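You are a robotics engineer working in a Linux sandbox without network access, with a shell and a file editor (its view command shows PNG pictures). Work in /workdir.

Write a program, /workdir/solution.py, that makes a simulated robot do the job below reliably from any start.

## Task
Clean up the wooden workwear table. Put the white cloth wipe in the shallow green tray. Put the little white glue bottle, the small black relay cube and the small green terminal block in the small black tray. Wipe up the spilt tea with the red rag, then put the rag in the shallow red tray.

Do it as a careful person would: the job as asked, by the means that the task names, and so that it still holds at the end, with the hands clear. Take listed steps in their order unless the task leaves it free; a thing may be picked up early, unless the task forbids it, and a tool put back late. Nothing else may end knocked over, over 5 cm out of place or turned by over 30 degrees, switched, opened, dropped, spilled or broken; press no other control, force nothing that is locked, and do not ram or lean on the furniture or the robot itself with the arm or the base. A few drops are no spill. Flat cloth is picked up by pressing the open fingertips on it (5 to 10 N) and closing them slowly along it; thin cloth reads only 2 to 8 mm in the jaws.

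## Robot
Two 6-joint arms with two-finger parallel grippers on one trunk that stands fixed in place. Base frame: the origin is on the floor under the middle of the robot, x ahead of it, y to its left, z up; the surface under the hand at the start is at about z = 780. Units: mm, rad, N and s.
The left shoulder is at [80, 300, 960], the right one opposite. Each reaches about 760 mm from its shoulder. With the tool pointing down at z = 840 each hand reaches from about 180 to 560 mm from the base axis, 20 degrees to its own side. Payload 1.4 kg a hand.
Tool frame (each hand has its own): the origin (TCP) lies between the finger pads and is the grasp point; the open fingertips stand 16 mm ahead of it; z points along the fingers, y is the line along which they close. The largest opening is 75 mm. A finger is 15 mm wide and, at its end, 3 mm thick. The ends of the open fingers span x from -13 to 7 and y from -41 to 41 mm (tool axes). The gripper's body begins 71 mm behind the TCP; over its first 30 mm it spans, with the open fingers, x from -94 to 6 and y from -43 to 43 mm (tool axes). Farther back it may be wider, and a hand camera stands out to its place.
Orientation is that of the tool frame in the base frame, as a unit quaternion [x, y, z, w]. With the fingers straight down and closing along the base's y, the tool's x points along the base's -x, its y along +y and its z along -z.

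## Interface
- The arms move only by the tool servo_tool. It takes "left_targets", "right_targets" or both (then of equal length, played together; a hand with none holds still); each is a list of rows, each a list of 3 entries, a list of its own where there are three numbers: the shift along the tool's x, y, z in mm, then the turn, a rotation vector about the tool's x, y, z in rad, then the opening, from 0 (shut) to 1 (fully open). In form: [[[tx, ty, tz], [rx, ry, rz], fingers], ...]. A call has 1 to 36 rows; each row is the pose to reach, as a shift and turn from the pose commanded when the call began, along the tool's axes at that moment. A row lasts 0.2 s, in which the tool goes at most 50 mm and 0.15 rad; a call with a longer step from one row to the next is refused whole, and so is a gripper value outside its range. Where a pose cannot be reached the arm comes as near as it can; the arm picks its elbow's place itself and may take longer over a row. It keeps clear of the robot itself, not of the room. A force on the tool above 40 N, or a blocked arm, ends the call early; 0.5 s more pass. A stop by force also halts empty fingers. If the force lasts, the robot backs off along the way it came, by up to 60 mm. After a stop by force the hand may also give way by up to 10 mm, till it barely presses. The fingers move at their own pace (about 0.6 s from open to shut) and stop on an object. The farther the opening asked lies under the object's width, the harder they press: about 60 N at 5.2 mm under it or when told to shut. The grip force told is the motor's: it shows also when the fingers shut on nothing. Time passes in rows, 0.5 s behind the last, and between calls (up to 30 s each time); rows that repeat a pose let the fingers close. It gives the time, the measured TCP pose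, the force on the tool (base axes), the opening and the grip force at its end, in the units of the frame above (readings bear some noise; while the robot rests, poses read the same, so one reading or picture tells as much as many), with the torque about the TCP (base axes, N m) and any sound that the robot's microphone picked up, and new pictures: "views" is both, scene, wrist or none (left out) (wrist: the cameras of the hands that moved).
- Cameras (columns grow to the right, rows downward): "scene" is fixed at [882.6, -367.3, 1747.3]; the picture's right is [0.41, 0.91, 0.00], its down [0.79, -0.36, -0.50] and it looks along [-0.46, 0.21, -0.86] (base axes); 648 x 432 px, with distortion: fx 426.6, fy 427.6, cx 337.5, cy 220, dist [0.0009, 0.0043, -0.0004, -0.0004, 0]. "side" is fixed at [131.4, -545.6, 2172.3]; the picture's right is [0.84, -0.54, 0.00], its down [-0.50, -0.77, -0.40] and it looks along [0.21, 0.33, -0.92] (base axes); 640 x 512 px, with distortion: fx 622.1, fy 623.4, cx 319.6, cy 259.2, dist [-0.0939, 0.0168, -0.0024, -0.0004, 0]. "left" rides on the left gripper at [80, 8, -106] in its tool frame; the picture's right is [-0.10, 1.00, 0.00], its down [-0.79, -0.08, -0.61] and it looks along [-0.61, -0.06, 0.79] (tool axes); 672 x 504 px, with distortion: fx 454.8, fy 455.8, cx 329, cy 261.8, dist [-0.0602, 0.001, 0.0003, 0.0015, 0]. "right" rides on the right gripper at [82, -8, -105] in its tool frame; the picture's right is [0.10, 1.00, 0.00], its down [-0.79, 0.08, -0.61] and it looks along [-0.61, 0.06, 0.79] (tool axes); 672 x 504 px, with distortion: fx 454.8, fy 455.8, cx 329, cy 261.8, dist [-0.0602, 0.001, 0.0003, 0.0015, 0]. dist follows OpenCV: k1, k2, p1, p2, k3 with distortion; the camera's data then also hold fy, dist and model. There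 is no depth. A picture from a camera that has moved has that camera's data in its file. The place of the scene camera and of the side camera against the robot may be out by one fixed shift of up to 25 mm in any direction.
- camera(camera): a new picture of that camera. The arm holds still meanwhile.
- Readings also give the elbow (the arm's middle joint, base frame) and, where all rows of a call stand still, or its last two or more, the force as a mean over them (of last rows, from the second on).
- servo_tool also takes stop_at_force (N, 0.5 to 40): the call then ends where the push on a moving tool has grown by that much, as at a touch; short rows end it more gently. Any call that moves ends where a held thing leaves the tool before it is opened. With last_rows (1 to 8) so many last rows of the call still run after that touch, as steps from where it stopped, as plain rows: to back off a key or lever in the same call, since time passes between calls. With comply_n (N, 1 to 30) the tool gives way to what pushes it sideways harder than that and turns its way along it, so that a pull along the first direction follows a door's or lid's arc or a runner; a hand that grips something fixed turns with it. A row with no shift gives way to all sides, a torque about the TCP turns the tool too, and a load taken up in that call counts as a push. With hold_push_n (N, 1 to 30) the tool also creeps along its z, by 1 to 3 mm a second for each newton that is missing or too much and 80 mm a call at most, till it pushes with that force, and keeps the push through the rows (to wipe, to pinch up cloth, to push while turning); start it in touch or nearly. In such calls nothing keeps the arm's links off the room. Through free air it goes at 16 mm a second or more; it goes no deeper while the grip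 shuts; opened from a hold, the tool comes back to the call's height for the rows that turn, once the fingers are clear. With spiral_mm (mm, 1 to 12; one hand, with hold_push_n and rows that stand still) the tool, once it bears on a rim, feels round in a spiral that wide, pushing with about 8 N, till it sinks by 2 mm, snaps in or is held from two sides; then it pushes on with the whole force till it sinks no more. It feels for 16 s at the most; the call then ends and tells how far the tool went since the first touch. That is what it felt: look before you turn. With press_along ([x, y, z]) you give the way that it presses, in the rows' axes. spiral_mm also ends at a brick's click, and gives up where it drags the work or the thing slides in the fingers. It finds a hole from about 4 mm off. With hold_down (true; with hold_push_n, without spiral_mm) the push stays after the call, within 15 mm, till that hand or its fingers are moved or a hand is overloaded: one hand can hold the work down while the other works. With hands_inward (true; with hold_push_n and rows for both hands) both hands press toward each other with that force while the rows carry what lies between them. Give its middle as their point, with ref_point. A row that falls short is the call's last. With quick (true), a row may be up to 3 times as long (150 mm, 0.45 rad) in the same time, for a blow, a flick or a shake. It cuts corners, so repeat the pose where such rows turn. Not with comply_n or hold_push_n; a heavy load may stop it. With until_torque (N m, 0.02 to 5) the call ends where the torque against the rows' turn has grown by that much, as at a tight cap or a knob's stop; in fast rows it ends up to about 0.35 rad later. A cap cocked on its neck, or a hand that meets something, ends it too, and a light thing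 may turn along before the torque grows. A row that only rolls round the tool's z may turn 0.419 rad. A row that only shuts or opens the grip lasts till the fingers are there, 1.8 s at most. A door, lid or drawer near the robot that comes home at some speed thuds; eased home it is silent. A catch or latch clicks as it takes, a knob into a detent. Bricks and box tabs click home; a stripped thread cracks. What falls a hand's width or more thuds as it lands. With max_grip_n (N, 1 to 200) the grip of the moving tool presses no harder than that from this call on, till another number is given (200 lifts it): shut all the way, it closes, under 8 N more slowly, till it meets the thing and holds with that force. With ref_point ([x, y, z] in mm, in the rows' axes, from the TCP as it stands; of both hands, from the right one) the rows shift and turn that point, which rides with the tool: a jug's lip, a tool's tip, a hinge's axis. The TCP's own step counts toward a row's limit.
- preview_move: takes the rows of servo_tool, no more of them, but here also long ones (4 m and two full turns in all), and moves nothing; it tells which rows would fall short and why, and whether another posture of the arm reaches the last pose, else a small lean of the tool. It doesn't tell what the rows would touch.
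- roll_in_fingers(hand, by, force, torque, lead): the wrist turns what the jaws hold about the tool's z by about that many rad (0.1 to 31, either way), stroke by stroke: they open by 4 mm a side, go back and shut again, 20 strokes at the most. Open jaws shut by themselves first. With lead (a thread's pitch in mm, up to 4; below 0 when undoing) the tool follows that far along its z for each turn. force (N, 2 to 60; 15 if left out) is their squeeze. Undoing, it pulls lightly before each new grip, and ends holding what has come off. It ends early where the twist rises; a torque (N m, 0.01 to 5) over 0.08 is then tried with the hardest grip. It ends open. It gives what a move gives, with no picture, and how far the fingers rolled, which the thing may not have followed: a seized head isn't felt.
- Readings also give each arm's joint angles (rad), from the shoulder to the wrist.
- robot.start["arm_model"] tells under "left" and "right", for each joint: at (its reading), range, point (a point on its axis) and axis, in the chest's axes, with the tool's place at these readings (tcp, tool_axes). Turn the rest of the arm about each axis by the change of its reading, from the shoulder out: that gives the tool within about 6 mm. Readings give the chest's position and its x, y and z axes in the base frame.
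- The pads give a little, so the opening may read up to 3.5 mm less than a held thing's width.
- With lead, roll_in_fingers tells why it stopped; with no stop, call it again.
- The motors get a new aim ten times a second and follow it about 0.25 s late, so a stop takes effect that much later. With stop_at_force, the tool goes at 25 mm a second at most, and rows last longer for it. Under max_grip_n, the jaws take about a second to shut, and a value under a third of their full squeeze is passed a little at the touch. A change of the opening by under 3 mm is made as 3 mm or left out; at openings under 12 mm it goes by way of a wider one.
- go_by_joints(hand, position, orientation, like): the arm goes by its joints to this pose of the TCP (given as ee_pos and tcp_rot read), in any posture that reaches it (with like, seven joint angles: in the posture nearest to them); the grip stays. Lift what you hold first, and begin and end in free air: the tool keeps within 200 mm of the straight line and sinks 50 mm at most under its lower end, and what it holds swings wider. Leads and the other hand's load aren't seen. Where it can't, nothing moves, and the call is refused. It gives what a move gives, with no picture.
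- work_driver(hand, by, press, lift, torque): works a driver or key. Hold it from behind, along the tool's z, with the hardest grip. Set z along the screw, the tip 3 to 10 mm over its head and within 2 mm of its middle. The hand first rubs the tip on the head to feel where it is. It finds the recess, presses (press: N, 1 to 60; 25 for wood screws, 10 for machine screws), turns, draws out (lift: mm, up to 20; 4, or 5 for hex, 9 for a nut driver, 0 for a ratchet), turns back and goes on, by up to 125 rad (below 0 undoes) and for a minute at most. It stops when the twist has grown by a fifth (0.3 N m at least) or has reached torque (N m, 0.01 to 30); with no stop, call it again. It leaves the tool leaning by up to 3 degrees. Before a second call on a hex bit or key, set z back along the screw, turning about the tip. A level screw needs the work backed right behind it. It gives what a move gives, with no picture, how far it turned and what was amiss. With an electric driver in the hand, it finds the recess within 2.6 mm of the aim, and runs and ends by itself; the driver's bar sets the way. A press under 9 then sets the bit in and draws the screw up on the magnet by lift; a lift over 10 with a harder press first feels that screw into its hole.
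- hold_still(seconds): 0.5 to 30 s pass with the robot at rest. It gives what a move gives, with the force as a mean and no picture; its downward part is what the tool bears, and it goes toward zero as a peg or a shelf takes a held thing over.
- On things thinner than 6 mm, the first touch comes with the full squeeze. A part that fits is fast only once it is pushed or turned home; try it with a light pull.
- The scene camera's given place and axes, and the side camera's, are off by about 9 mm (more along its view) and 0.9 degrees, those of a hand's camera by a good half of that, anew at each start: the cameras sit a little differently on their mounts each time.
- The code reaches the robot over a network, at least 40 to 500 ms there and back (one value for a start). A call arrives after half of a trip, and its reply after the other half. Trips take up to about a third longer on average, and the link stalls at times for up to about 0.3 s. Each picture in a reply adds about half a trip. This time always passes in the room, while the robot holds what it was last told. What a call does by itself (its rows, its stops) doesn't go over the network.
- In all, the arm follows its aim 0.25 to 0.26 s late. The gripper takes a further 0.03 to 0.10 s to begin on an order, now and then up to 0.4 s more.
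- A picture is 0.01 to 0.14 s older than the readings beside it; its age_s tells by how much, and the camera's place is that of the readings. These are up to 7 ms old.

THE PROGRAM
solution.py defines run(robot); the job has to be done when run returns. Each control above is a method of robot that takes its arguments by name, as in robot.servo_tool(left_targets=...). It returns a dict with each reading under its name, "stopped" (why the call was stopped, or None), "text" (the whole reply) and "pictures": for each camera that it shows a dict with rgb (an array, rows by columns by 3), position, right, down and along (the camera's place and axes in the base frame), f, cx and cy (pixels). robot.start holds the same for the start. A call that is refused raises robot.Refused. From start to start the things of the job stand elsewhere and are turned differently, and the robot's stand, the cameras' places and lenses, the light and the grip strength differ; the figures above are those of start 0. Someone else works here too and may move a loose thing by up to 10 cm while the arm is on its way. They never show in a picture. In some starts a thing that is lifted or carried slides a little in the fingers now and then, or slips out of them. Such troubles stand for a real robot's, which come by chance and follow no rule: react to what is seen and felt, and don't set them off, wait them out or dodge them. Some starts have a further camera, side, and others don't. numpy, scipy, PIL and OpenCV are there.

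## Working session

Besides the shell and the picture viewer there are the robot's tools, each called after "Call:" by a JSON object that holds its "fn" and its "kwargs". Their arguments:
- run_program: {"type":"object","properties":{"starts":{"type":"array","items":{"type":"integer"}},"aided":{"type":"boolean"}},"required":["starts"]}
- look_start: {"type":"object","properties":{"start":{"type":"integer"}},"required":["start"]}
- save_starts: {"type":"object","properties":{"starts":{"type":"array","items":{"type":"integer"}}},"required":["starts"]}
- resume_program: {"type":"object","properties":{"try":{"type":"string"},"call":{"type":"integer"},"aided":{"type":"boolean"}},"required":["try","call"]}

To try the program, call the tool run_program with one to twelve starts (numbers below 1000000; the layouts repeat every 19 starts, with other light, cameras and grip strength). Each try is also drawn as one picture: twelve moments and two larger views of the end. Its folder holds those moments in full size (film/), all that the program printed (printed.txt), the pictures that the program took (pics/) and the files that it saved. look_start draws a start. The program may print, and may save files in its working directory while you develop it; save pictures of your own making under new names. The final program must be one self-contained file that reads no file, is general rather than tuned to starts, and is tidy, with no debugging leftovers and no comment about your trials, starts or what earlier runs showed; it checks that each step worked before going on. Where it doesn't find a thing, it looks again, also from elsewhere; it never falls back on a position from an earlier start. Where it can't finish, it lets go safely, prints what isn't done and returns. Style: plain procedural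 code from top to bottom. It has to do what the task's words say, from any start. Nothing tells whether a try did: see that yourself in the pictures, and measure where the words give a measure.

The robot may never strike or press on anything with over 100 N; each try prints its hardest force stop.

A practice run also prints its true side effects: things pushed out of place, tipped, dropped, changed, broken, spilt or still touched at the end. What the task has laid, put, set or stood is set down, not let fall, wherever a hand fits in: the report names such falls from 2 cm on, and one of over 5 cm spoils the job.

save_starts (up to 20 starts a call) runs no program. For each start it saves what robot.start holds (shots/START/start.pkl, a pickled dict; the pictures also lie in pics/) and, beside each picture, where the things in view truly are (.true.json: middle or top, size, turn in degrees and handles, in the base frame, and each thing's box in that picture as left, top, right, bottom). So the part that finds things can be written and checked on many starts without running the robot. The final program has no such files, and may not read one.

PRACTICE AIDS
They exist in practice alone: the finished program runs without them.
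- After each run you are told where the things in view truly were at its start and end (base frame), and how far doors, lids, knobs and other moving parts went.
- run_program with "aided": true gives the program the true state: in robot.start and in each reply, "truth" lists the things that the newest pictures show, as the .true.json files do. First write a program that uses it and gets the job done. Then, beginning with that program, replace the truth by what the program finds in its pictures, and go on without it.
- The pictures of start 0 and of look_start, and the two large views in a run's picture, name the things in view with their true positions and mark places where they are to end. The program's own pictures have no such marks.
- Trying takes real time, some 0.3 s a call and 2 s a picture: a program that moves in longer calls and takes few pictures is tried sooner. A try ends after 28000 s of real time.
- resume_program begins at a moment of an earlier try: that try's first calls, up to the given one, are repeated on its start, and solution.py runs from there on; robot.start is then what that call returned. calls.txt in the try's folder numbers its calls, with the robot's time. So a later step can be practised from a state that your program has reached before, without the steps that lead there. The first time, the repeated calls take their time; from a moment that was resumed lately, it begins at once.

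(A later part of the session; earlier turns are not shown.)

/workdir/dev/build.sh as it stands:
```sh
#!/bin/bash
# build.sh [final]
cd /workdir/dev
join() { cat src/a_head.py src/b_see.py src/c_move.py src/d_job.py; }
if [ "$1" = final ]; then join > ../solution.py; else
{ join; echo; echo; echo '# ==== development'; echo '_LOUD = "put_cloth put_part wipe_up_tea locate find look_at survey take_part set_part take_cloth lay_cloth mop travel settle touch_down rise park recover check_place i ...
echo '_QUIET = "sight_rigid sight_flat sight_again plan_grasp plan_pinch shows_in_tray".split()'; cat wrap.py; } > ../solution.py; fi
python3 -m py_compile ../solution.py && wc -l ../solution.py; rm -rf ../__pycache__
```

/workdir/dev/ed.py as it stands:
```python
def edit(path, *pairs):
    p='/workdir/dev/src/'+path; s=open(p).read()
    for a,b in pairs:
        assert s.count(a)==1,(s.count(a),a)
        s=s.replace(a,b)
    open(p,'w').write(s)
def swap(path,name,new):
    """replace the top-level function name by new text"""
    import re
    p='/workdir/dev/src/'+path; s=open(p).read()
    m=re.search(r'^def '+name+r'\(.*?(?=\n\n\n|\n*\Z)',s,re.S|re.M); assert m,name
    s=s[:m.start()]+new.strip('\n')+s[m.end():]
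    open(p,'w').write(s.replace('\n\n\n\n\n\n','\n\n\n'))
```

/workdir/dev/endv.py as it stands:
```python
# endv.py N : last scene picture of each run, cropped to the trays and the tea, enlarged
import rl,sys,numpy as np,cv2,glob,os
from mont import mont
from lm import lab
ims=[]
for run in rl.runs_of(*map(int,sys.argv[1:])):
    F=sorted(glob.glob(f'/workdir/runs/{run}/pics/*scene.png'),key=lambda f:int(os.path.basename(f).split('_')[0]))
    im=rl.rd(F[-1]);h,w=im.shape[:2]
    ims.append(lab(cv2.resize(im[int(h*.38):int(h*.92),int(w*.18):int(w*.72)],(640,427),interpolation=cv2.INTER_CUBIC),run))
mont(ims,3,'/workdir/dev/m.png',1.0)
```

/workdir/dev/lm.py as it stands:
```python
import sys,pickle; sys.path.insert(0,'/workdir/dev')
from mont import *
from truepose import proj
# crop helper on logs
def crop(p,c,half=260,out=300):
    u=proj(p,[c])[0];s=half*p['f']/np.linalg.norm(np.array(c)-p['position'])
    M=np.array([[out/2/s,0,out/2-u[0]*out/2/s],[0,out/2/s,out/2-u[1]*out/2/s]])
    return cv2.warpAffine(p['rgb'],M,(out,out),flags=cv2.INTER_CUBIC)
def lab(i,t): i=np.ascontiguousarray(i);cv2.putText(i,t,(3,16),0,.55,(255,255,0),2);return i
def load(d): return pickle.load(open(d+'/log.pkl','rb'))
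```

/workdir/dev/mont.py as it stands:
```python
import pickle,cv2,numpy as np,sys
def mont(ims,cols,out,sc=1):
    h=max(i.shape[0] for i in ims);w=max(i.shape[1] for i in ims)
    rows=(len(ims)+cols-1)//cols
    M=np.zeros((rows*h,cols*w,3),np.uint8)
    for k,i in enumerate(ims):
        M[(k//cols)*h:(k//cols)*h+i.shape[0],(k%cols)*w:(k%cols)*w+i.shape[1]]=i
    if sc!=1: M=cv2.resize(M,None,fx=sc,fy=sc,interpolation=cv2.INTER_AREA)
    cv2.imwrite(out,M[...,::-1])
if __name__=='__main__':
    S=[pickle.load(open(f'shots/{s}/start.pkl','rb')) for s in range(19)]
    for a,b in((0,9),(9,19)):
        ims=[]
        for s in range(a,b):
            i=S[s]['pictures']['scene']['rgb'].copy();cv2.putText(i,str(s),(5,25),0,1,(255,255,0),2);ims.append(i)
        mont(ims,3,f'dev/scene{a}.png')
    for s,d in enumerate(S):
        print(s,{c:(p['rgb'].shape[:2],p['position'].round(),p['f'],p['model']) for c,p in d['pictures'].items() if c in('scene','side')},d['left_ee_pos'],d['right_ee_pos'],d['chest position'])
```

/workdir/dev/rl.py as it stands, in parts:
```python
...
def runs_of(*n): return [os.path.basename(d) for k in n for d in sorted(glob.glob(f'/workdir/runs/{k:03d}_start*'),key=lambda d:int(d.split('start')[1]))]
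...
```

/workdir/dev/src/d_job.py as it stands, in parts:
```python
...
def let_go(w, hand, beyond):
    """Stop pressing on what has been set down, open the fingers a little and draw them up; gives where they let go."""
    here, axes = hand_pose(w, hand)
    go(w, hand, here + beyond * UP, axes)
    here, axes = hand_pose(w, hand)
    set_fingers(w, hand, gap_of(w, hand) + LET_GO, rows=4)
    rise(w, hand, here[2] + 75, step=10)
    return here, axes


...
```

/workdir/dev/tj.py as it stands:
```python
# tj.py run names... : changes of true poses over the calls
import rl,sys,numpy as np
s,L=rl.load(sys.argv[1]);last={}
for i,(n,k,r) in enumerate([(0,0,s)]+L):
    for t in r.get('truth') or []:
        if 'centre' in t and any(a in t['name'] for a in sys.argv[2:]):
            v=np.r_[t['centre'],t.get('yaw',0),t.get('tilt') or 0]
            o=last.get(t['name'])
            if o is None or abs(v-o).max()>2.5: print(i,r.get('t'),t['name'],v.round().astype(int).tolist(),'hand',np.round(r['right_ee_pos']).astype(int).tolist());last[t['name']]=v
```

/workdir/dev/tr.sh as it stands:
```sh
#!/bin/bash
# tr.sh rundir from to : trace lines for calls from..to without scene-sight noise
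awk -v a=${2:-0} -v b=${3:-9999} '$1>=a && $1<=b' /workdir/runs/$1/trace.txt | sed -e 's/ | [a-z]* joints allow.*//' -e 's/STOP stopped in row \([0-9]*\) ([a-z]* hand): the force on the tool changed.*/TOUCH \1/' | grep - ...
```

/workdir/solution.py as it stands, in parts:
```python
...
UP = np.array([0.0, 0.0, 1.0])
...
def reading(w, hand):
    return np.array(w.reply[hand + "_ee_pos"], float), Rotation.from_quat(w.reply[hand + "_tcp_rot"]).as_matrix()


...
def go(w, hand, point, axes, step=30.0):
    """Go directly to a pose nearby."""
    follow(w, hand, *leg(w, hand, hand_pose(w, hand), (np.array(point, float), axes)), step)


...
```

```bash
cd /workdir/dev; python3 - <<'E'
from ed import *
edit('d_job.py',('go(w, hand, here + beyond * UP, axes)','go(w, hand, here + 0.65 * beyond * UP, axes)'),
('"""Stop pressing on what has been set down, open','"""Ease the push on what has been set down, open'))
E
cat > drop.py <<'E'


_dropped, _send = set(), send


def send(w, hand, rows, **options):
    load = w.load[hand]
    far = np.linalg.norm(rows[-1][0]) > 150 and abs(np.dot(rows[-1][0], reading(w, hand)[1][2])) < 120
    if load and load.name not in _dropped and len(rows) >= 7 and far and not options:
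        _dropped.add(load.name)
        rng = np.random.default_rng(int(w.reply["t"] * 100))
        k = max(1, int(len(rows) * rng.uniform(0.1, 0.7)))
        w.robot.servo_tool(**{hand + "_targets": rows[:k]})
        r = w.robot.servo_tool(**{hand + "_targets": [[[0, 0, 0], [0, 0, 0], 0.7]] * 3})
        print("(test drop of", load.name, "at", r[hand + "_ee_pos"], ")")
        rows = [[[0, 0, 0], [0, 0, 0], 0.0]] * 5
    return _send(w, hand, rows, **options)
E
./build.sh; cat drop.py >> ../solution.py; python3 -m py_compile ../solution.py; rm -rf ../__pycache__
```

```text
1539 ../solution.py
```

Call:
{"fn": "run_program", "kwargs": {"starts": [106,107,108,109], "aided": true}}

```text
start 106: the program ran to its end; ended at 420 s after 266 calls; force stops 0; side effects: none; picture: runs/012_start106/film.png
truly, at the start (base frame, mm): white wipe middle [350.0, -282.0, 781.0], its own corners [[451.0, -331.0, 781.0], [449.0, -331.0, 783.0], [251.0, -326.0, 782.0], [251.0, -329.0, 781.0]], 52% lying open; green pass tray top [340.0, -120.0, 783.0], turned 180.0 degrees; glue bottle middle [266.0, -414.0, 827.0], turned 35.0 degrees; black parts tray middle [656.0, -162.0, 800.0], turned -8.0 degrees; relay middle [342.0, -378.0, 793.0], turned -30.0 degrees; four-way terminal block middle [465.0, -478.0, 789.0], turned -82.0 degrees; shop rag middle [398.0, 291.0, 781.0], its own corners [[537.0, 184.0, 782.0], [508.0, 421.0, 784.0], [268.0, 395.0, 782.0], [296.0, 157.0, 781.0]], 100% lying open; red reject tray middle [340.0, 50.0, 791.0], turned -180.0 degrees; green pass tray middle [340.0, -120.0, 791.0], turned 180.0 degrees
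truly, at the end (base frame, mm): white wipe middle [331.0, -121.0, 797.0], its own corners [[345.0, -162.0, 785.0], [388.0, -159.0, 788.0], [302.0, -163.0, 785.0], [314.0, -159.0, 785.0]], 19% lying open; green pass tray top [340.0, -120.0, 783.0], turned 180.0 degrees; glue bottle middle [720.0, -140.0, 831.0], turned 143.0 degrees; black parts tray middle [665.0, -160.0, 800.0], turned -10.0 degrees; relay middle [702.0, -163.0, 798.0], turned -144.0 degrees; four-way terminal block middle [650.0, -142.0, 793.0], turned -8.0 degrees; shop rag middle [344.0, 53.0, 803.0], its own corners [[390.0, 63.0, 785.0], [368.0, 53.0, 785.0], [279.0, 50.0, 785.0], [282.0, 40.0, 789.0]], 20% lying open; red reject tray middle [340.0, 50.0, 791.0], turned -180.0 degrees; green pass tray middle [340.0, -120.0, 791.0], turned 180.0 degrees
(test drop of wipe at [356.0, -250.6, 1010.3] )
wipe: it slipped out of the fingers
(test drop of glue bottle at [323.4, -414.2, 878.0] )
glue bottle: it slipped out of the fingers
(test drop of relay at [410.6, -360.8, 946.4] )
relay: it slipped out of the fingers
(test drop of terminal block at [596.7, -324.5, 911.7] )
terminal block: it slipped out of the fingers
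(test drop of rag at [418.8, 286.8, 1013.1] )
tea: it slipped out of the fingers
All done.
calls 266 t 420 cpu 33

start 107: the program ran to its end; ended at 576 s after 352 calls; force stops 0; side effects: black tray was pushed out of place; picture: runs/012_start107/film.png
truly, at the start (base frame, mm): white wipe middle [450.0, -282.0, 781.0], its own corners [[551.0, -331.0, 781.0], [549.0, -331.0, 783.0], [351.0, -326.0, 782.0], [351.0, -329.0, 781.0]], 52% lying open; green pass tray top [465.0, -128.0, 783.0], turned -178.0 degrees; glue bottle middle [357.0, -508.0, 827.0], turned -7.0 degrees; black parts tray middle [662.0, -107.0, 800.0], turned 9.0 degrees; relay middle [546.0, -391.0, 793.0], turned -149.0 degrees; four-way terminal block middle [604.0, -391.0, 789.0], turned -9.0 degrees; shop rag middle [498.0, 292.0, 781.0], its own corners [[637.0, 185.0, 782.0], [607.0, 422.0, 784.0], [368.0, 395.0, 782.0], [396.0, 158.0, 781.0]], 100% lying open; red reject tray middle [431.0, 48.0, 791.0], turned -171.0 degrees; green pass tray middle [465.0, -128.0, 791.0], turned -178.0 degrees
truly, at the end (base frame, mm): white wipe middle [469.0, -126.0, 795.0], its own corners [[453.0, -145.0, 785.0], [485.0, -169.0, 785.0], [414.0, -160.0, 785.0], [432.0, -168.0, 785.0]], 20% lying open; green pass tray top [465.0, -128.0, 783.0], turned -178.0 degrees; glue bottle middle [757.0, -62.0, 815.0], turned 147.0 degrees; black parts tray middle [711.0, -91.0, 800.0], turned 10.0 degrees; relay middle [717.0, -83.0, 795.0], turned 37.0 degrees; four-way terminal block middle [676.0, -94.0, 793.0], turned 39.0 degrees; shop rag middle [436.0, 55.0, 801.0], its own corners [[446.0, 67.0, 785.0], [395.0, 51.0, 822.0], [377.0, 31.0, 785.0], [418.0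, 48.0, 791.0]], 18% lying open; red reject tray middle [431.0, 48.0, 791.0], turned -171.0 degrees; green pass tray middle [465.0, -128.0, 791.0], turned -178.0 degrees
(test drop of wipe at [460.1, -265.4, 1016.2] )
wipe: it slipped out of the fingers
(test drop of glue bottle at [522.0, -425.8, 895.2] )
glue bottle: it slipped out of the fingers
glue bottle: it meets something above the tray's floor
glue bottle: it meets something above the tray's floor
glue bottle: it meets something above the tray's floor
(test drop of relay at [649.8, -237.1, 885.2] )
relay: it slipped out of the fingers
terminal block: the terminal block is not where it was seen
(test drop of terminal block at [652.9, -190.7, 882.6] )
terminal block: it slipped out of the fingers
terminal block: the fingers don't get down to it
terminal block: the fingers don't get down to it
(test drop of rag at [612.1, 237.1, 991.9] )
tea: it slipped out of the fingers
All done.
calls 352 t 576 cpu 36

start 108: the program ran to its end; ended at 719 s after 371 calls; force stops 3, the hardest at 44 N; side effects: none; picture: runs/012_start108/film.png
truly, at the start (base frame, mm): white wipe middle [350.0, -232.0, 781.0], its own corners [[451.0, -281.0, 781.0], [449.0, -281.0, 783.0], [251.0, -276.0, 782.0], [251.0, -279.0, 781.0]], 52% lying open; green pass tray top [448.0, -66.0, 783.0], turned -86.0 degrees; glue bottle middle [310.0, -322.0, 827.0], turned 163.0 degrees; black parts tray middle [635.0, -171.0, 800.0], turned -153.0 degrees; relay middle [403.0, -451.0, 793.0], turned 158.0 degrees; four-way terminal block middle [507.0, -373.0, 789.0], turned -2.0 degrees; shop rag middle [398.0, 342.0, 781.0], its own corners [[537.0, 235.0, 782.0], [507.0, 472.0, 784.0], [268.0, 445.0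, 782.0], [296.0, 208.0, 781.0]], 100% lying open; red reject tray middle [327.0, 125.0, 791.0], turned -177.0 degrees; green pass tray middle [448.0, -66.0, 791.0], turned -86.0 degrees
truly, at the end (base frame, mm): white wipe middle [450.0, -95.0, 796.0], its own corners [[421.0, -20.0, 785.0], [437.0, -17.0, 787.0], [476.0, -64.0, 785.0], [423.0, -48.0, 785.0]], 28% lying open; green pass tray top [448.0, -66.0, 783.0], turned -86.0 degrees; glue bottle middle [694.0, -147.0, 812.0], turned 171.0 degrees; black parts tray middle [664.0, -161.0, 800.0], turned -153.0 degrees; relay middle [645.0, -195.0, 798.0], turned 72.0 degrees; four-way terminal block middle [629.0, -160.0, 795.0], turned -152.0 degrees; shop rag middle [330.0, 122.0, 800.0], its own corners [[343.0, 127.0, 785.0], [329.0, 187.0, 788.0], [350.0, 118.0, 788.0], [387.0, 96.0, 786.0]], 18% lying open; red reject tray middle [327.0, 125.0, 791.0], turned -177.0 degrees
(test drop of wipe at [421.2, -138.8, 1011.2] )
wipe: it slipped out of the fingers
(test drop of glue bottle at [330.9, -319.7, 896.3] )
glue bottle: it slipped out of the fingers
glue bottle: the hand was stopped (stopped in row 3 (right hand): the force on the tool passed its limit at 44 N (the readings are from after the stop); the commanded pose is now the measured one)
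glue bottle: the fingers don't get down to it
glue bottle: the hand was stopped (stopped in row 2 (right hand): the force on the tool passed its limit at 43 N (the readings are from after the stop); the commanded pose is now the measured one)
glue bottle: the hand was stopped (stopped in row 3 (right hand): the force on the tool passed its limit at 42 N (the readings are from after the stop); the commanded pose is now the measured one)
glue bottle: the fingers don't get down to it
glue bottle: it meets something above the tray's floor
(test drop of relay at [582.2, -294.0, 885.6] )
relay: it slipped out of the fingers
terminal block: the terminal block is not where it was seen
(test drop of terminal block at [517.0, -316.2, 873.0] )
terminal block: it slipped out of the fingers
(test drop of rag at [558.4, 248.0, 989.3] )
tea: it slipped out of the fingers
All done.
calls 371 t 719 cpu 54

start 109: the program ran to its end; ended at 469 s after 255 calls; force stops 0; side effects: none; picture: runs/012_start109/film.png
truly, at the start (base frame, mm): white wipe middle [400.0, -282.0, 781.0], its own corners [[501.0, -331.0, 781.0], [499.0, -331.0, 783.0], [301.0, -326.0, 782.0], [301.0, -329.0, 781.0]], 52% lying open; green pass tray top [409.0, -127.0, 783.0], turned 165.0 degrees; glue bottle middle [503.0, -448.0, 827.0], turned 66.0 degrees; black parts tray middle [622.0, -143.0, 800.0], turned -66.0 degrees; relay middle [383.0, -436.0, 793.0], turned 114.0 degrees; four-way terminal block middle [559.0, -299.0, 789.0], turned -82.0 degrees; shop rag middle [448.0, 292.0, 781.0], its own corners [[587.0, 185.0, 782.0], [557.0, 422.0, 784.0], [318.0, 395.0, 782.0], [346.0, 158.0, 781.0]], 100% lying open; red reject tray middle [364.0, 61.0, 791.0],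 turned 179.0 degrees; green pass tray middle [409.0, -127.0, 791.0], turned 165.0 degrees
truly, at the end (base frame, mm): white wipe middle [440.0, -107.0, 800.0], its own corners [[459.0, -106.0, 785.0], [481.0, -123.0, 788.0], [401.0, -134.0, 786.0], [406.0, -133.0, 785.0]], 20% lying open; green pass tray top [409.0, -127.0, 783.0], turned 165.0 degrees; glue bottle middle [663.0, -159.0, 831.0], turned 79.0 degrees; black parts tray middle [629.0, -142.0, 800.0], turned -66.0 degrees; relay middle [638.0, -176.0, 797.0], turned -163.0 degrees; four-way terminal block middle [611.0, -119.0, 793.0], turned -65.0 degrees; shop rag middle [358.0, 49.0, 802.0], its own corners [[283.0, 25.0, 785.0], [290.0, 35.0, 785.0], [348.0, 41.0, 785.0], [298.0, 58.0, 789.0]], 16% lying open; red reject tray middle [364.0, 61.0, 791.0], turned 179.0 degrees; green pass tray middle [409.0, -127.0, 791.0], turned 165.0 degrees
(test drop of wipe at [415.1, -191.8, 1014.4] )
wipe: it slipped out of the fingers
(test drop of glue bottle at [527.5, -425.9, 891.3] )
glue bottle: it slipped out of the fingers
(test drop of relay at [561.5, -290.1, 933.5] )
relay: it slipped out of the fingers
(test drop of terminal block at [575.0, -260.0, 929.9] )
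terminal block: it slipped out of the fingers
(test drop of rag at [513.4, 245.9, 1005.0] )
tea: it slipped out of the fingers
All done.
calls 255 t 469 cpu 35
```

```bash
cd /workdir/dev; python3 endv.py 12; ./tr.sh 012_start107 40 125 150 | grep -v "sight_rigid <view \(scene\|side\)> \(green\|red\|relay\|term\)" | grep "plan_grasp\|!!\|touch_down\|note\|put_part\|-> (\|g[0-9]*.[0-9]/[12][0-9].[0-9] max" | head -50; python3 tj.py 012_start107 "glue bottle" | awk 'NR%2==0' | head -30
```

```text
 40 76.1 . r n13 d[0 0 0] o0 => [ 460.6 -280.3 798.4] R[-0.4 0.8 -1.4] F[ 2.2 -1. 10.5] g6.9/20.5 max_grip_n=200 hold_push_n=7
 54 98.1 -> (True, [])
 54 98.1 put_part glue bottle 0 
 57 100.3 note <glue bottle [ 355. -507.8 780. ] yaw 2 (0, 0)> 
 57 100.3 plan_grasp <glue bottle [ 355. -507.8 780. ] yaw 2 (0, 0)> -> <point=[ 353.2 -505.6 823.9] heading=-50.2 pitch=55.0 width=28.0>
 59 104.6 sight_again <view right> <glue bottle [ 355. -507.8 780. ] yaw 2 (0, 0)> -> (<seen <glue bottle [ 355. -507.8 780. ] yaw 1 (0, 0)> score 0.2
 59 104.6 note <glue bottle [ 355. -507.8 780. ] yaw 1 (0, 0)> 
 62 107.2 sight_again <view right> <glue bottle [ 355. -507.8 780. ] yaw 1 (0, 0)> -> (None, 0.9)
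 65 112.3 . r n2 d[0 0 0] o0 => [ 353.6 -505.4 829.5] R[-52.1 55.2 1.2] F[-2.4 1.5 1.3] g26.7/16.3 max_grip_n=20
 70 123.3 !! it slipped out of the fingers
 70 123.3 !! it slipped out of the fingers
 70 123.3 !! it slipped out of the fingers
 72 125.5 put_part glue bottle 1 
 73 125.5 note <glue bottle [ 532.6 -497.8 780. ] yaw 269 (0, 90)> 
 75 128.7 note <glue bottle [ 535.8 -495.9 780. ] yaw 270 (0, 90)> 
 75 128.7 plan_grasp <glue bottle [ 535.8 -495.9 780. ] yaw 270 (0, 90)> -> <point=[ 535.8 -489.9 798. ] heading=270.1 pitch=40.0 width=28.0>
 77 134.0 sight_again <view right> <glue bottle [ 535.8 -495.9 780. ] yaw 270 (0, 90)> -> (<seen <glue bottle [ 535.7 -491.1 780. ] yaw 269 (0, 90)> s
 77 134.0 note <glue bottle [ 535.7 -491.1 780. ] yaw 269 (0, 90)> 
 79 135.8 sight_again <view right> <glue bottle [ 535.7 -491.1 780. ] yaw 269 (0, 90)> -> (<seen <glue bottle [ 535.3 -476.3 780. ] yaw 265 (0, 90)> s
 79 135.8 note <glue bottle [ 535.3 -476.3 780. ] yaw 265 (0, 90)> 
 82 143.2 . r n2 d[0 0 0] o0 => [ 534.9 -472. 798.4] R[-91.3 39.8 0.7] F[-2.7 0.8 0.6] g27.4/17.3 max_grip_n=20
 90 154.6 sight_again <view right> <black tray [ 662.8 -103.9 780. ] yaw 9 (0, 0)> -> (<seen <black tray [668. -96.9 780. ] yaw 10 (0, 0)> score 0.19>
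 90 154.6 note <black tray [668. -96.9 780. ] yaw 10 (0, 0)> 
 91 155.9 touch_down right [702.8 -86.1 807. ] R[ 48. 50. -15.] 
 95 160.4 -> (26.2, 37.2)
 95 160.4 !! it meets something above the tray's floor
 95 160.4 !! it meets something above the tray's floor
 97 164.3 put_part glue bottle 2 
 99 169.7 note <black tray [ 675.3 -106.7 780. ] yaw 7 (0, 0)> 
104 177.2 sight_again <view right> <black tray [ 675.3 -106.7 780. ] yaw 7 (0, 0)> -> (None, 0.9)
105 178.6 touch_down right [ 711.8 -113.4 806.4] R[ 2.4 55. 0. ] 
109 183.1 -> (21.8, 32.8)
109 183.1 !! it meets something above the tray's floor
109 183.1 !! it meets something above the tray's floor
111 186.6 put_part glue bottle 3 
113 191.8 note <black tray [ 686.4 -106.9 780. ] yaw 10 (0, 0)> 
118 199.4 sight_again <view right> <black tray [ 686.4 -106.9 780. ] yaw 10 (0, 0)> -> (None, 0.9)
121 202.4 touch_down right [ 723.7 -117.9 809.1] R[ 32.1 55. -15. ] 
125 207.0 -> (19.9, 30.9)
125 207.0 !! it meets something above the tray's floor
125 207.0 !! it meets something above the tray's floor
66 113.6 glue bottle [356, -506, 863, -7, 1] hand [352, -504, 866]
69 118.5 glue bottle [533, -503, 793, 0, 90] hand [522, -426, 895]
84 145.6 glue bottle [534, -503, 840, -1, 90] hand [536, -473, 846]
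87 153.7 glue bottle [726, -78, 882, 125, 78] hand [698, -94, 882]
91 155.9 glue bottle [729, -68, 852, 126, 79] hand [701, -85, 853]
93 158.5 glue bottle [742, -64, 838, 125, 75] hand [714, -81, 836]
96 162.4 glue bottle [733, -66, 847, 126, 77] hand [706, -85, 849]
98 169.7 glue bottle [282, -451, 979, 55, 127] hand [260, -439, 1002]
102 177.2 glue bottle [747, -115, 871, 92, 73] hand [713, -112, 869]
106 180.1 glue bottle [752, -113, 836, 92, 71] hand [718, -110, 832]
109 183.1 glue bottle [759, -111, 836, 92, 66] hand [725, -109, 829]
111 186.6 glue bottle [756, -111, 896, 92, 68] hand [723, -109, 893]
115 198.6 glue bottle [751, -113, 883, 109, 71] hand [720, -122, 880]
119 200.7 glue bottle [758, -109, 863, 110, 70] hand [726, -118, 860]
121 202.4 glue bottle [755, -108, 857, 110, 71] hand [723, -117, 854]
124 206.0 glue bottle [762, -105, 836, 110, 67] hand [731, -114, 831]
126 209.1 glue bottle [757, -106, 864, 111, 71] hand [726, -117, 862]
128 215.6 glue bottle [281, -452, 981, 54, 123] hand [258, -439, 1003]
132 223.2 glue bottle [741, -69, 873, 125, 70] hand [713, -85, 869]
136 226.3 glue bottle [743, -67, 830, 125, 69] hand [716, -84, 826]
139 229.2 glue bottle [750, -64, 830, 125, 65] hand [724, -81, 823]
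183 293.1 glue bottle [747, -59, 816, 128, 64] hand [698, -89, 832]
188 298.0 glue bottle [762, -54, 817, 135, 62] hand [701, -88, 809]
191 303.5 glue bottle [756, -56, 816, 134, 64] hand [690, -92, 853]
270 405.5 glue bottle [757, -60, 815, 143, 65] hand [686, -90, 823]
```

View /workdir/dev/m.png

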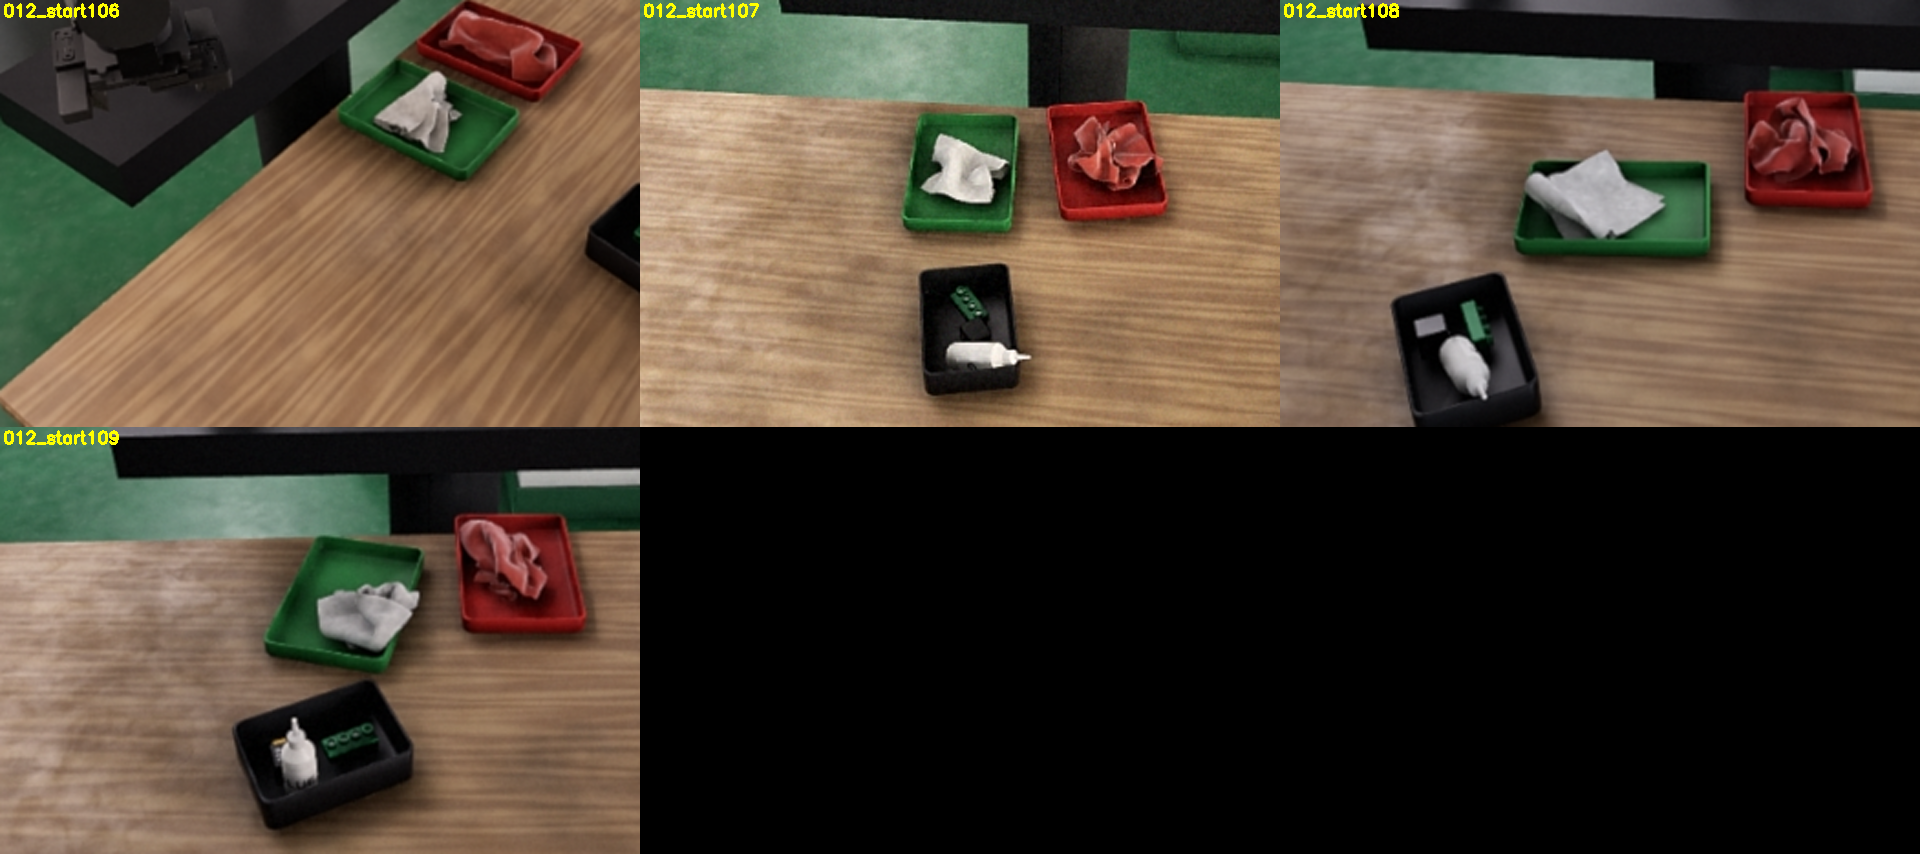

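```bash
cd /workdir/dev; ./tr.sh 012_start108 56 160 175 | grep -v "sight_rigid <view \(scene\|side\)> \(green\|red\|relay\|term\|black\)" | grep "plan_grasp\|!!\|touch_down\|note\|put_part\|STOP\|g[0-9]*.[0-9]/[12][0-9].[0-9] max" | uniq | cut -c1-150| head -50; python3 tj.py 012_start108 "glue bottle" | head -24; python3 rl.py 012_start107 3 0.7 75 77 79; cp m.png a.png
```

```text
 59 129.3 put_part glue bottle 0 
 62 133.8 note <glue bottle [ 306.7 -321.5 780. ] yaw 74 (0, 0)> 
 62 133.8 plan_grasp <glue bottle [ 306.7 -321.5 780. ] yaw 74 (0, 0)> -> <point=[ 305.2 -318.2 824.5] heading=-65.0 pitch=45.0 width=28.0>
 64 139.8 note <glue bottle [ 308.7 -323.9 780. ] yaw 74 (0, 0)> 
 66 142.5 note <glue bottle [ 309.4 -325. 780. ] yaw 73 (0, 0)> 
 69 149.6 . r n2 d[0 0 0] o0 => [ 306.8 -322.2 821.3] R[-58.4 44.8 -4.1] F[ 0.3 -0.7 0.5] g27.0/15.7 max_grip_n=20
 74 161.1 !! it slipped out of the fingers
 76 163.9 put_part glue bottle 1 
 77 163.9 note <glue bottle [ 360.8 -313. 780. ] yaw 9 (0, 90)> 
 79 168.5 note <glue bottle [ 368.8 -316.2 780. ] yaw 7 (0, 90)> 
 79 168.5 plan_grasp <glue bottle [ 368.8 -316.2 780. ] yaw 7 (0, 90)> -> <point=[ 363.6 -316.8 798.5] heading=6.8 pitch=30.0 width=28.0>
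 81 173.4 note <glue bottle [ 366.6 -317.3 780. ] yaw 6 (0, 90)> 
 83 176.1 note <glue bottle [ 367.3 -316.1 780. ] yaw 6 (0, 90)> 
 87 183.1 . r n3 d[-7.7 0.9 4.7] o75 => [ 349.3 -320. 794.7] R[ 9.4 24.1 -1.2] F[-1.2 0.8 5.9] g74.8/0.1 STOP stopped in row 3 (right hand): the force
 87 183.1 !! the hand was stopped (stopped in row 3 (right hand): the force on the tool passed its limit at 44 N (the readings are from after the stop
 88 185.4 put_part glue bottle 2 
 91 188.4 note <glue bottle [ 368.7 -315.2 780. ] yaw 7 (0, 90)> 
 91 188.4 plan_grasp <glue bottle [ 368.7 -315.2 780. ] yaw 7 (0, 90)> -> <point=[ 363.5 -315.8 798.5] heading=6.7 pitch=30.0 width=28.0>
 93 193.2 note <glue bottle [ 367.1 -316.9 780. ] yaw 6 (0, 90)> 
 95 195.9 note <glue bottle [ 367.3 -314.4 780. ] yaw 6 (0, 90)> 
 99 202.2 !! the fingers don't get down to it
101 205.7 put_part glue bottle 3 
104 208.8 note <glue bottle [ 368.5 -316.4 780. ] yaw 7 (0, 90)> 
104 208.8 plan_grasp <glue bottle [ 368.5 -316.4 780. ] yaw 7 (0, 90)> -> <point=[ 363.3 -317. 798.5] heading=6.8 pitch=30.0 width=28.0>
106 213.5 note <glue bottle [ 367.1 -317.1 780. ] yaw 6 (0, 90)> 
108 216.1 note <glue bottle [ 367.6 -314.8 780. ] yaw 6 (0, 90)> 
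112 222.9 . r n2 d[-3.6 0.3 4.9] o75 => [ 353.2 -317.7 794.8] R[ 9.5 25.4 -1.1] F[-2.2 1.4 5.3] g74.8/0.1 STOP stopped in row 2 (right hand): the forc
112 222.9 !! the hand was stopped (stopped in row 2 (right hand): the force on the tool passed its limit at 43 N (the readings are from after the stop
113 225.2 put_part glue bottle 4 
116 228.2 note <glue bottle [ 368.9 -316.3 780. ] yaw 7 (0, 90)> 
116 228.2 plan_grasp <glue bottle [ 368.9 -316.3 780. ] yaw 7 (0, 90)> -> <point=[ 363.7 -316.9 798.5] heading=6.8 pitch=30.0 width=28.0>
118 233.0 note <glue bottle [ 367. -317.1 780. ] yaw 6 (0, 90)> 
120 235.4 note <glue bottle [ 367.4 -314.5 780. ] yaw 6 (0, 90)> 
124 242.4 . r n3 d[-7.7 0.1 5. ] o75 => [ 348.4 -318.9 794.7] R[ 9.2 24. -1.2] F[-1.7 1.1 7.3] g74.8/0.1 STOP stopped in row 3 (right hand): the force
124 242.4 !! the hand was stopped (stopped in row 3 (right hand): the force on the tool passed its limit at 42 N (the readings are from after the stop
125 244.7 put_part glue bottle 5 
128 247.7 note <glue bottle [ 368.1 -316.1 780. ] yaw 7 (0, 90)> 
128 247.7 plan_grasp <glue bottle [ 368.1 -316.1 780. ] yaw 7 (0, 90)> -> <point=[ 362.9 -316.7 798.5] heading=6.8 pitch=30.0 width=28.0>
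130 252.6 note <glue bottle [ 366.5 -316.7 780. ] yaw 6 (0, 90)> 
132 255.1 note <glue bottle [ 367. -314.7 780. ] yaw 6 (0, 90)> 
136 261.6 !! the fingers don't get down to it
137 263.9 put_part glue bottle 6 
140 267.2 note <glue bottle [ 368.6 -316.2 780. ] yaw 7 (0, 90)> 
140 267.2 plan_grasp <glue bottle [ 368.6 -316.2 780. ] yaw 7 (0, 90)> -> <point=[ 363.4 -316.8 798.5] heading=6.8 pitch=30.0 width=28.0>
142 272.2 note <glue bottle [ 366.4 -317.1 780. ] yaw 6 (0, 90)> 
144 274.6 note <glue bottle [ 367. -314.9 780. ] yaw 6 (0, 90)> 
148 284.0 . r n2 d[0 0 0] o0 => [ 362.5 -314.1 796.4] R[10.8 27.5 -0.6] F[-1.4 -0.7 0. ] g27.0/16.1 max_grip_n=20 | stops so far: 3, the hardest at 44
155 293.5 note <black tray [ 642.9 -164.9 780. ] yaw 27 (0, 0)> 
156 296.1 touch_down right [ 676.8 -154.4 807.4] R[27.5 45. 0. ] 
160 302.8 !! it meets something above the tray's floor
0 0.0 glue bottle [310, -322, 827, 163, 0] hand [301, -253, 1011]
70 151.3 glue bottle [305, -323, 869, 163, 1] hand [302, -323, 863]
72 154.3 glue bottle [332, -320, 903, 168, 0] hand [330, -320, 896]
73 156.0 glue bottle [379, -314, 793, 97, 90] hand [331, -320, 896]
149 286.0 glue bottle [378, -312, 836, 97, 90] hand [362, -316, 839]
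151 291.4 glue bottle [688, -156, 883, 158, 75] hand [675, -162, 882]
152 292.5 glue bottle [690, -155, 869, 158, 75] hand [676, -161, 868]
153 293.5 glue bottle [686, -154, 858, 158, 76] hand [673, -160, 858]
156 296.1 glue bottle [688, -149, 851, 158, 76] hand [675, -155, 851]
157 298.2 glue bottle [697, -148, 833, 161, 73] hand [683, -153, 832]
158 300.1 glue bottle [703, -146, 833, 162, 71] hand [689, -152, 831]
160 302.8 glue bottle [709, -144, 833, 165, 69] hand [695, -150, 829]
161 305.1 glue bottle [695, -147, 853, 159, 75] hand [682, -153, 854]
162 307.0 glue bottle [706, -144, 908, 167, 67] hand [694, -150, 906]
163 312.1 glue bottle [269, -445, 993, 1, 118] hand [258, -436, 1006]
166 319.8 glue bottle [687, -149, 874, 158, 75] hand [674, -157, 873]
167 321.1 glue bottle [691, -148, 864, 158, 75] hand [678, -153, 864]
170 323.6 glue bottle [686, -147, 845, 158, 76] hand [673, -152, 845]
172 326.1 glue bottle [686, -146, 856, 158, 75] hand [673, -152, 856]
173 328.0 glue bottle [691, -145, 840, 161, 73] hand [678, -151, 839]
174 329.3 glue bottle [692, -145, 835, 161, 73] hand [678, -151, 833]
175 330.5 glue bottle [692, -145, 828, 161, 73] hand [678, -151, 826]
176 331.8 glue bottle [693, -144, 824, 161, 73] hand [680, -150, 822]
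177 333.1 glue bottle [695, -144, 821, 163, 71] hand [682, -150, 818]
```

View /workdir/dev/a.png

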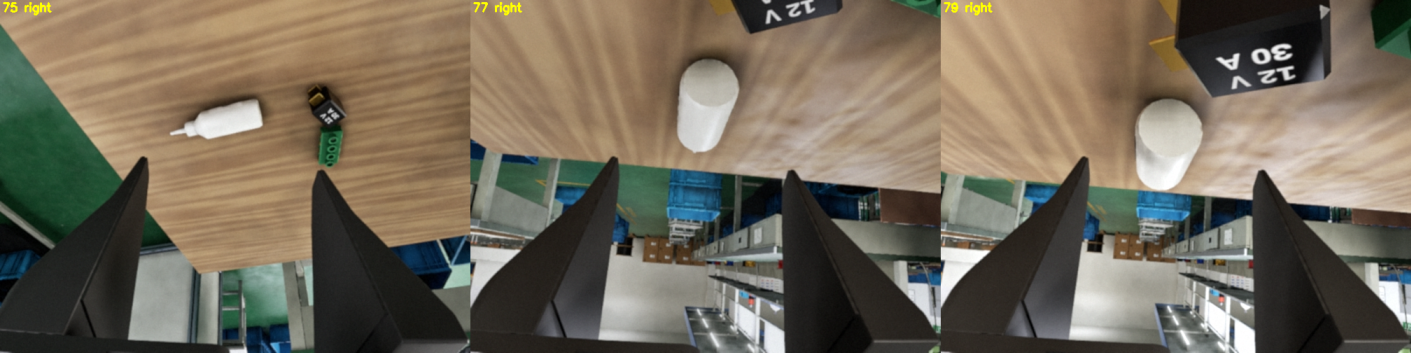

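```bash
cd /workdir/dev; ./tr.sh 012_start108 80 87 135 | grep " \. r\|settle"; ./tr.sh 012_start108 95 99 135 | grep " \. r\|settle"; ./tr.sh 012_start108 144 148 135 | grep " \. r\|settle"; echo; grep -n "get down" /workdir/runs/012_start107/trace.txt | cut -c1-30 | uniq -w 8;  cat > t30.py <<'E'
# final approach of each grasp: number of tries, misses, largest force
import rl,re,sys,numpy as np
np.set_printoptions(precision=0,suppress=True)
for run in rl.runs_of(*map(int,sys.argv[1:])):
    L=re.sub(' +',' ',open(f'/workdir/runs/{run}/trace.txt').read()).split('\n');s,G=rl.load(run);out=''
    for i,l in enumerate(L):
        m=re.search(r'put_part ([a-z ]+) \d',l)
        if m: name=m[1]
        if re.search(r'settle right .* 3 step=6',l):
            j=i+1;F=[]
            while ' . r' in L[j]: F.append(np.linalg.norm(G[int(L[j].split()[0])-1][2]['right_ft_force']));j+=1
            out+=f" | {name[:3]} n{len(F)} F{max(F+[0]):.0f} {L[j].split('->')[-1].strip()[:5] if '->' in L[j] else 'STOP'}"
    print(run[:3],run[9:].ljust(3),out)
E
python3 t30.py 10 11 12
```

```text
 80 173.4 . r n6 d[-46.8 -7.1 121.2] o75 => [ 337. -316.6 853. ] R[10.6 28.1 -0.4] F[1.5 0.2 3.7] g75.1/0.0 
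 80 173.4 settle right [ 333.8 -320.3 850.5] R[ 6.8 30. 0. ] 8 
 81 173.4 settle right [ 350.5 -319.2 817.5] R[ 6.8 30. 0. ] 5 step=10
 82 176.1 . r n6 d[ 8.1 -4.8 42.2] o75 => [ 349.8 -320. 811.6] R[10.6 28. -0.3] F[0.1 1.3 2.7] g75.1/0.0 
 83 176.1 settle right [ 362.1 -316.8 798.5] R[ 6.8 30. 0. ] 3 step=6
 84 179.0 . r n7 d[-1.3 1. 24.6] o75 => [ 353.6 -318.1 794.7] R[10.1 26.5 -0.5] F[-10.9 0.9 15. ] g74.8/0.0 
 85 180.5 . r n3 d[-5.8 -0.1 7.6] o75 => [ 354.7 -318.6 794.3] R[ 9.8 25.5 -0.7] F[-14.7 2.4 24.2] g74.5/0.0 
 86 181.7 . r n2 d[-5.3 0.6 6.7] o75 => [ 353.4 -319.1 791.5] R[ 9.7 24.9 -0.8] F[-15.6 3.5 31.5] g74.5/0.1 
 87 183.1 . r n3 d[-7.7 0.9 4.7] o75 => [ 349.3 -320. 794.7] R[ 9.4 24.1 -1.2] F[-1.2 0.8 5.9] g74.8/0.1 STOP stopped in row 3 (right h
 95 195.9 settle right [ 362.1 -315. 798.5] R[ 6.7 30. 0. ] 3 step=6
 96 198.6 . r n6 d[-1.5 3. 20.9] o75 => [ 356.4 -314.8 794.3] R[10.4 27.1 -0.8] F[-10. -0.5 12.6] g74.8/0.0 | stops so far: 1, the hard
 97 199.8 . r n2 d[-3.3 -1.1 6. ] o75 => [ 357.1 -316. 794.4] R[ 9.8 26.5 -0.7] F[-14.2 2.1 21.4] g74.5/0.1 | stops so far: 1, the hard
 98 201.1 . r n2 d[-2.9 0.2 5.8] o75 => [ 356.8 -315.5 792.8] R[ 9.9 26. -0.8] F[-16.7 2.9 26.6] g74.5/0.0 | stops so far: 1, the harde
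 99 202.2 . r n1 d[-3.8 -0.4 4.4] o75 => [ 356.2 -316.3 791.3] R[ 9.7 26. -0.6] F[-15. 2.6 32.1] g74.5/0.1 | stops so far: 1, the harde
144 274.6 settle right [ 361.8 -315.5 798.5] R[ 6.8 30. 0. ] 3 step=6
145 277.3 . r n6 d[-3.6 1.9 21.3] o75 => [ 357.8 -315.5 795.1] R[10.8 27.5 -0. ] F[-3.9 -0.2 2.6] g74.8/0.1 | stops so far: 3, the hard
146 278.4 . r n1 d[-4.3 -0.8 0.1] o75 => [ 361.3 -314.6 797.1] R[10.6 27.4 -0.5] F[-5.2 -0.6 1.2] g75.1/0.0 | stops so far: 3, the hard
147 282.3 . r n5 d[0 0 0] o34 => [ 362.3 -314.4 796.3] R[10.7 27.4 -0.6] F[-2.1 -0.5 0.5] g34.0/0.1 | stops so far: 3, the hardest at 4
148 284.0 . r n2 d[0 0 0] o0 => [ 362.5 -314.1 796.4] R[10.8 27.5 -0.6] F[-1.4 -0.7 0. ] g27.0/16.1 max_grip_n=20 | stops so far: 3, th

794:230  355.9     !! the fing
795:230  355.9   !! the finger
843:243  373.2     !! the fing
844:243  373.2   !! the finger
010 3    | glu n1 F3 2.3 | rel n1 F3 1.3 | ter n2 F10 2.8
010 4    | glu n1 F1 1.2 | rel n3 F3 0.8 | ter n1 F10 2.2
010 9    | glu n1 F4 2.2 | rel n1 F4 2.4 | ter n1 F5 1.6
010 10   | glu n1 F2 0.4 | rel n1 F3 2.4 | ter n1 F8 0.3
010 12   | glu n1 F6 2.5 | rel n2 F7 2.0 | ter n1 F6 2.0
010 14   | glu n1 F8 0.5 | rel n1 F4 1.0 | ter n1 F5 0.7
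010 16   | glu n1 F4 0.8 | rel n1 F3 1.7 | ter n4 F20 5.1
010 18   | glu n1 F5 2.0 | rel n1 F3 0.5 | ter n1 F3 1.8
011 4    | glu n1 F3 1.6 | rel n1 F6 2.5 | ter n1 F6 2.0
011 18   | glu n1 F3 1.2 | rel n1 F2 0.6 | ter n1 F3 1.4
011 100  | glu n1 F4 2.3 | rel n1 F2 1.4 | ter n1 F9 1.2
011 101  | glu n1 F3 1.8 | rel n2 F3 0.6 | ter n3 F10 2.2
011 102  | glu n1 F3 0.8 | rel n1 F8 2.6 | ter n4 F13 3.1
011 103  | glu n1 F3 1.5 | rel n2 F8 2.1 | ter n4 F10 3.3
011 104  | glu n2 F5 1.5 | rel n1 F4 2.2 | ter n1 F5 1.8
011 105  | glu n1 F3 2.1 | rel n1 F3 1.9 | ter n3 F16 2.1
012 106  | glu n1 F5 0.5 | glu n1 F3 2.0 | rel n2 F6 0.8 | rel n1 F6 2.9 | ter n1 F3 1.3 | ter n2 F6 1.9
012 107  | glu n1 F4 0.8 | glu n1 F1 1.5 | rel n2 F4 1.1 | rel n1 F12 1.7 | ter n1 F7 2.8 | ter n4 F15 6.2 | ter n4 F14 6.3 | ter n4 F14 4.8
012 108  | glu n1 F3 1.0 | glu n4 F35 STOP | glu n4 F36 6.1 | glu n4 F33 STOP | glu n4 F35 STOP | glu n4 F29 7.2 | glu n2 F5 1.0 | rel n2 F5 1.2 | rel n1 F11 1.7 | ter n3 F23 2.8 | ter n4 F12 2.9
012 109  | glu n1 F8 0.5 | glu n1 F4 1.9 | rel n1 F4 3.0 | rel n2 F9 1.9 | ter n1 F5 1.0 | ter n4 F11 3.0
```

```bash
cd /workdir/dev; cat > t31.py <<'E'
import rl,re,sys,numpy as np
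free=[];rows=[]
for run in rl.runs_of(8,9,10,11,12):
    L=re.sub(' +',' ',open(f'/workdir/runs/{run}/trace.txt').read()).split('\n');s,G=rl.load(run);f0=0
    for i,l in enumerate(L):
        m=re.search(r'put_part ([a-z ]+) \d',l)
        if m: name=m[1]
        for pat in (r'settle right .* 5 step=10',r'settle right .* 3 step=6'):
            if re.search(pat,l):
                j=i+1;F=[];Z=[]
                while ' . r' in L[j]: r=G[int(L[j].split()[0])-1][2];F.append(r['right_ft_force'][2]);Z.append(r['right_ee_pos'][2]);j+=1
                if '10' in pat or name!='terminal block' and run[:3]!='012': free+=F
                elif name=='terminal block' and len(F)>1: rows.append(run[:3]+run[9:]+' '+' '.join(f'{f:.0f}@{z-800:.1f}' for f,z in zip(F,Z)))
print(len(free),np.percentile(free,[0,1,10,50,90,99,100]).round(1));print('\n'.join(rows))
E
python3 t31.py
```

```text
263 [-2.1 -1.2  0.   1.3  2.7  5.9 10.7]
0080 1@10.0 3@8.6 2@6.3
0081 2@0.6 4@0.2 5@0.9 6@0.6
0082 3@0.4 5@0.1 4@-0.1 5@-0.3
0083 2@-0.3 2@0.6 6@-0.7 6@-1.6
0085 4@6.7 7@6.6 9@6.0 10@5.5
0087 4@-3.8 8@-4.4 10@-4.7 10@-5.0
0088 3@-1.9 5@-2.0 5@-1.9 8@-2.3
0103 3@0.2 4@-0.3
01016 6@-2.9 10@-3.0 13@-3.3 18@-3.8
011101 2@0.7 2@0.6 2@0.1
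011102 5@-4.0 7@-4.3 9@-4.6 12@-4.9
011103 3@-2.2 4@-2.5 6@-2.5 7@-2.4
011105 2@10.6 2@10.5 3@10.2
012106 1@3.9 1@5.0
012107 4@1.8 8@1.0 11@1.1 12@0.7
012107 3@1.9 7@1.7 10@1.1 11@0.8
012107 2@2.0 6@1.4 9@1.2 10@0.9
012108 8@-6.2 12@-6.9 17@-7.2
012108 1@-4.2 5@-4.4 7@-4.7 9@-5.0
012109 2@-5.6 1@-5.3 2@-4.3 -0@-4.4
```

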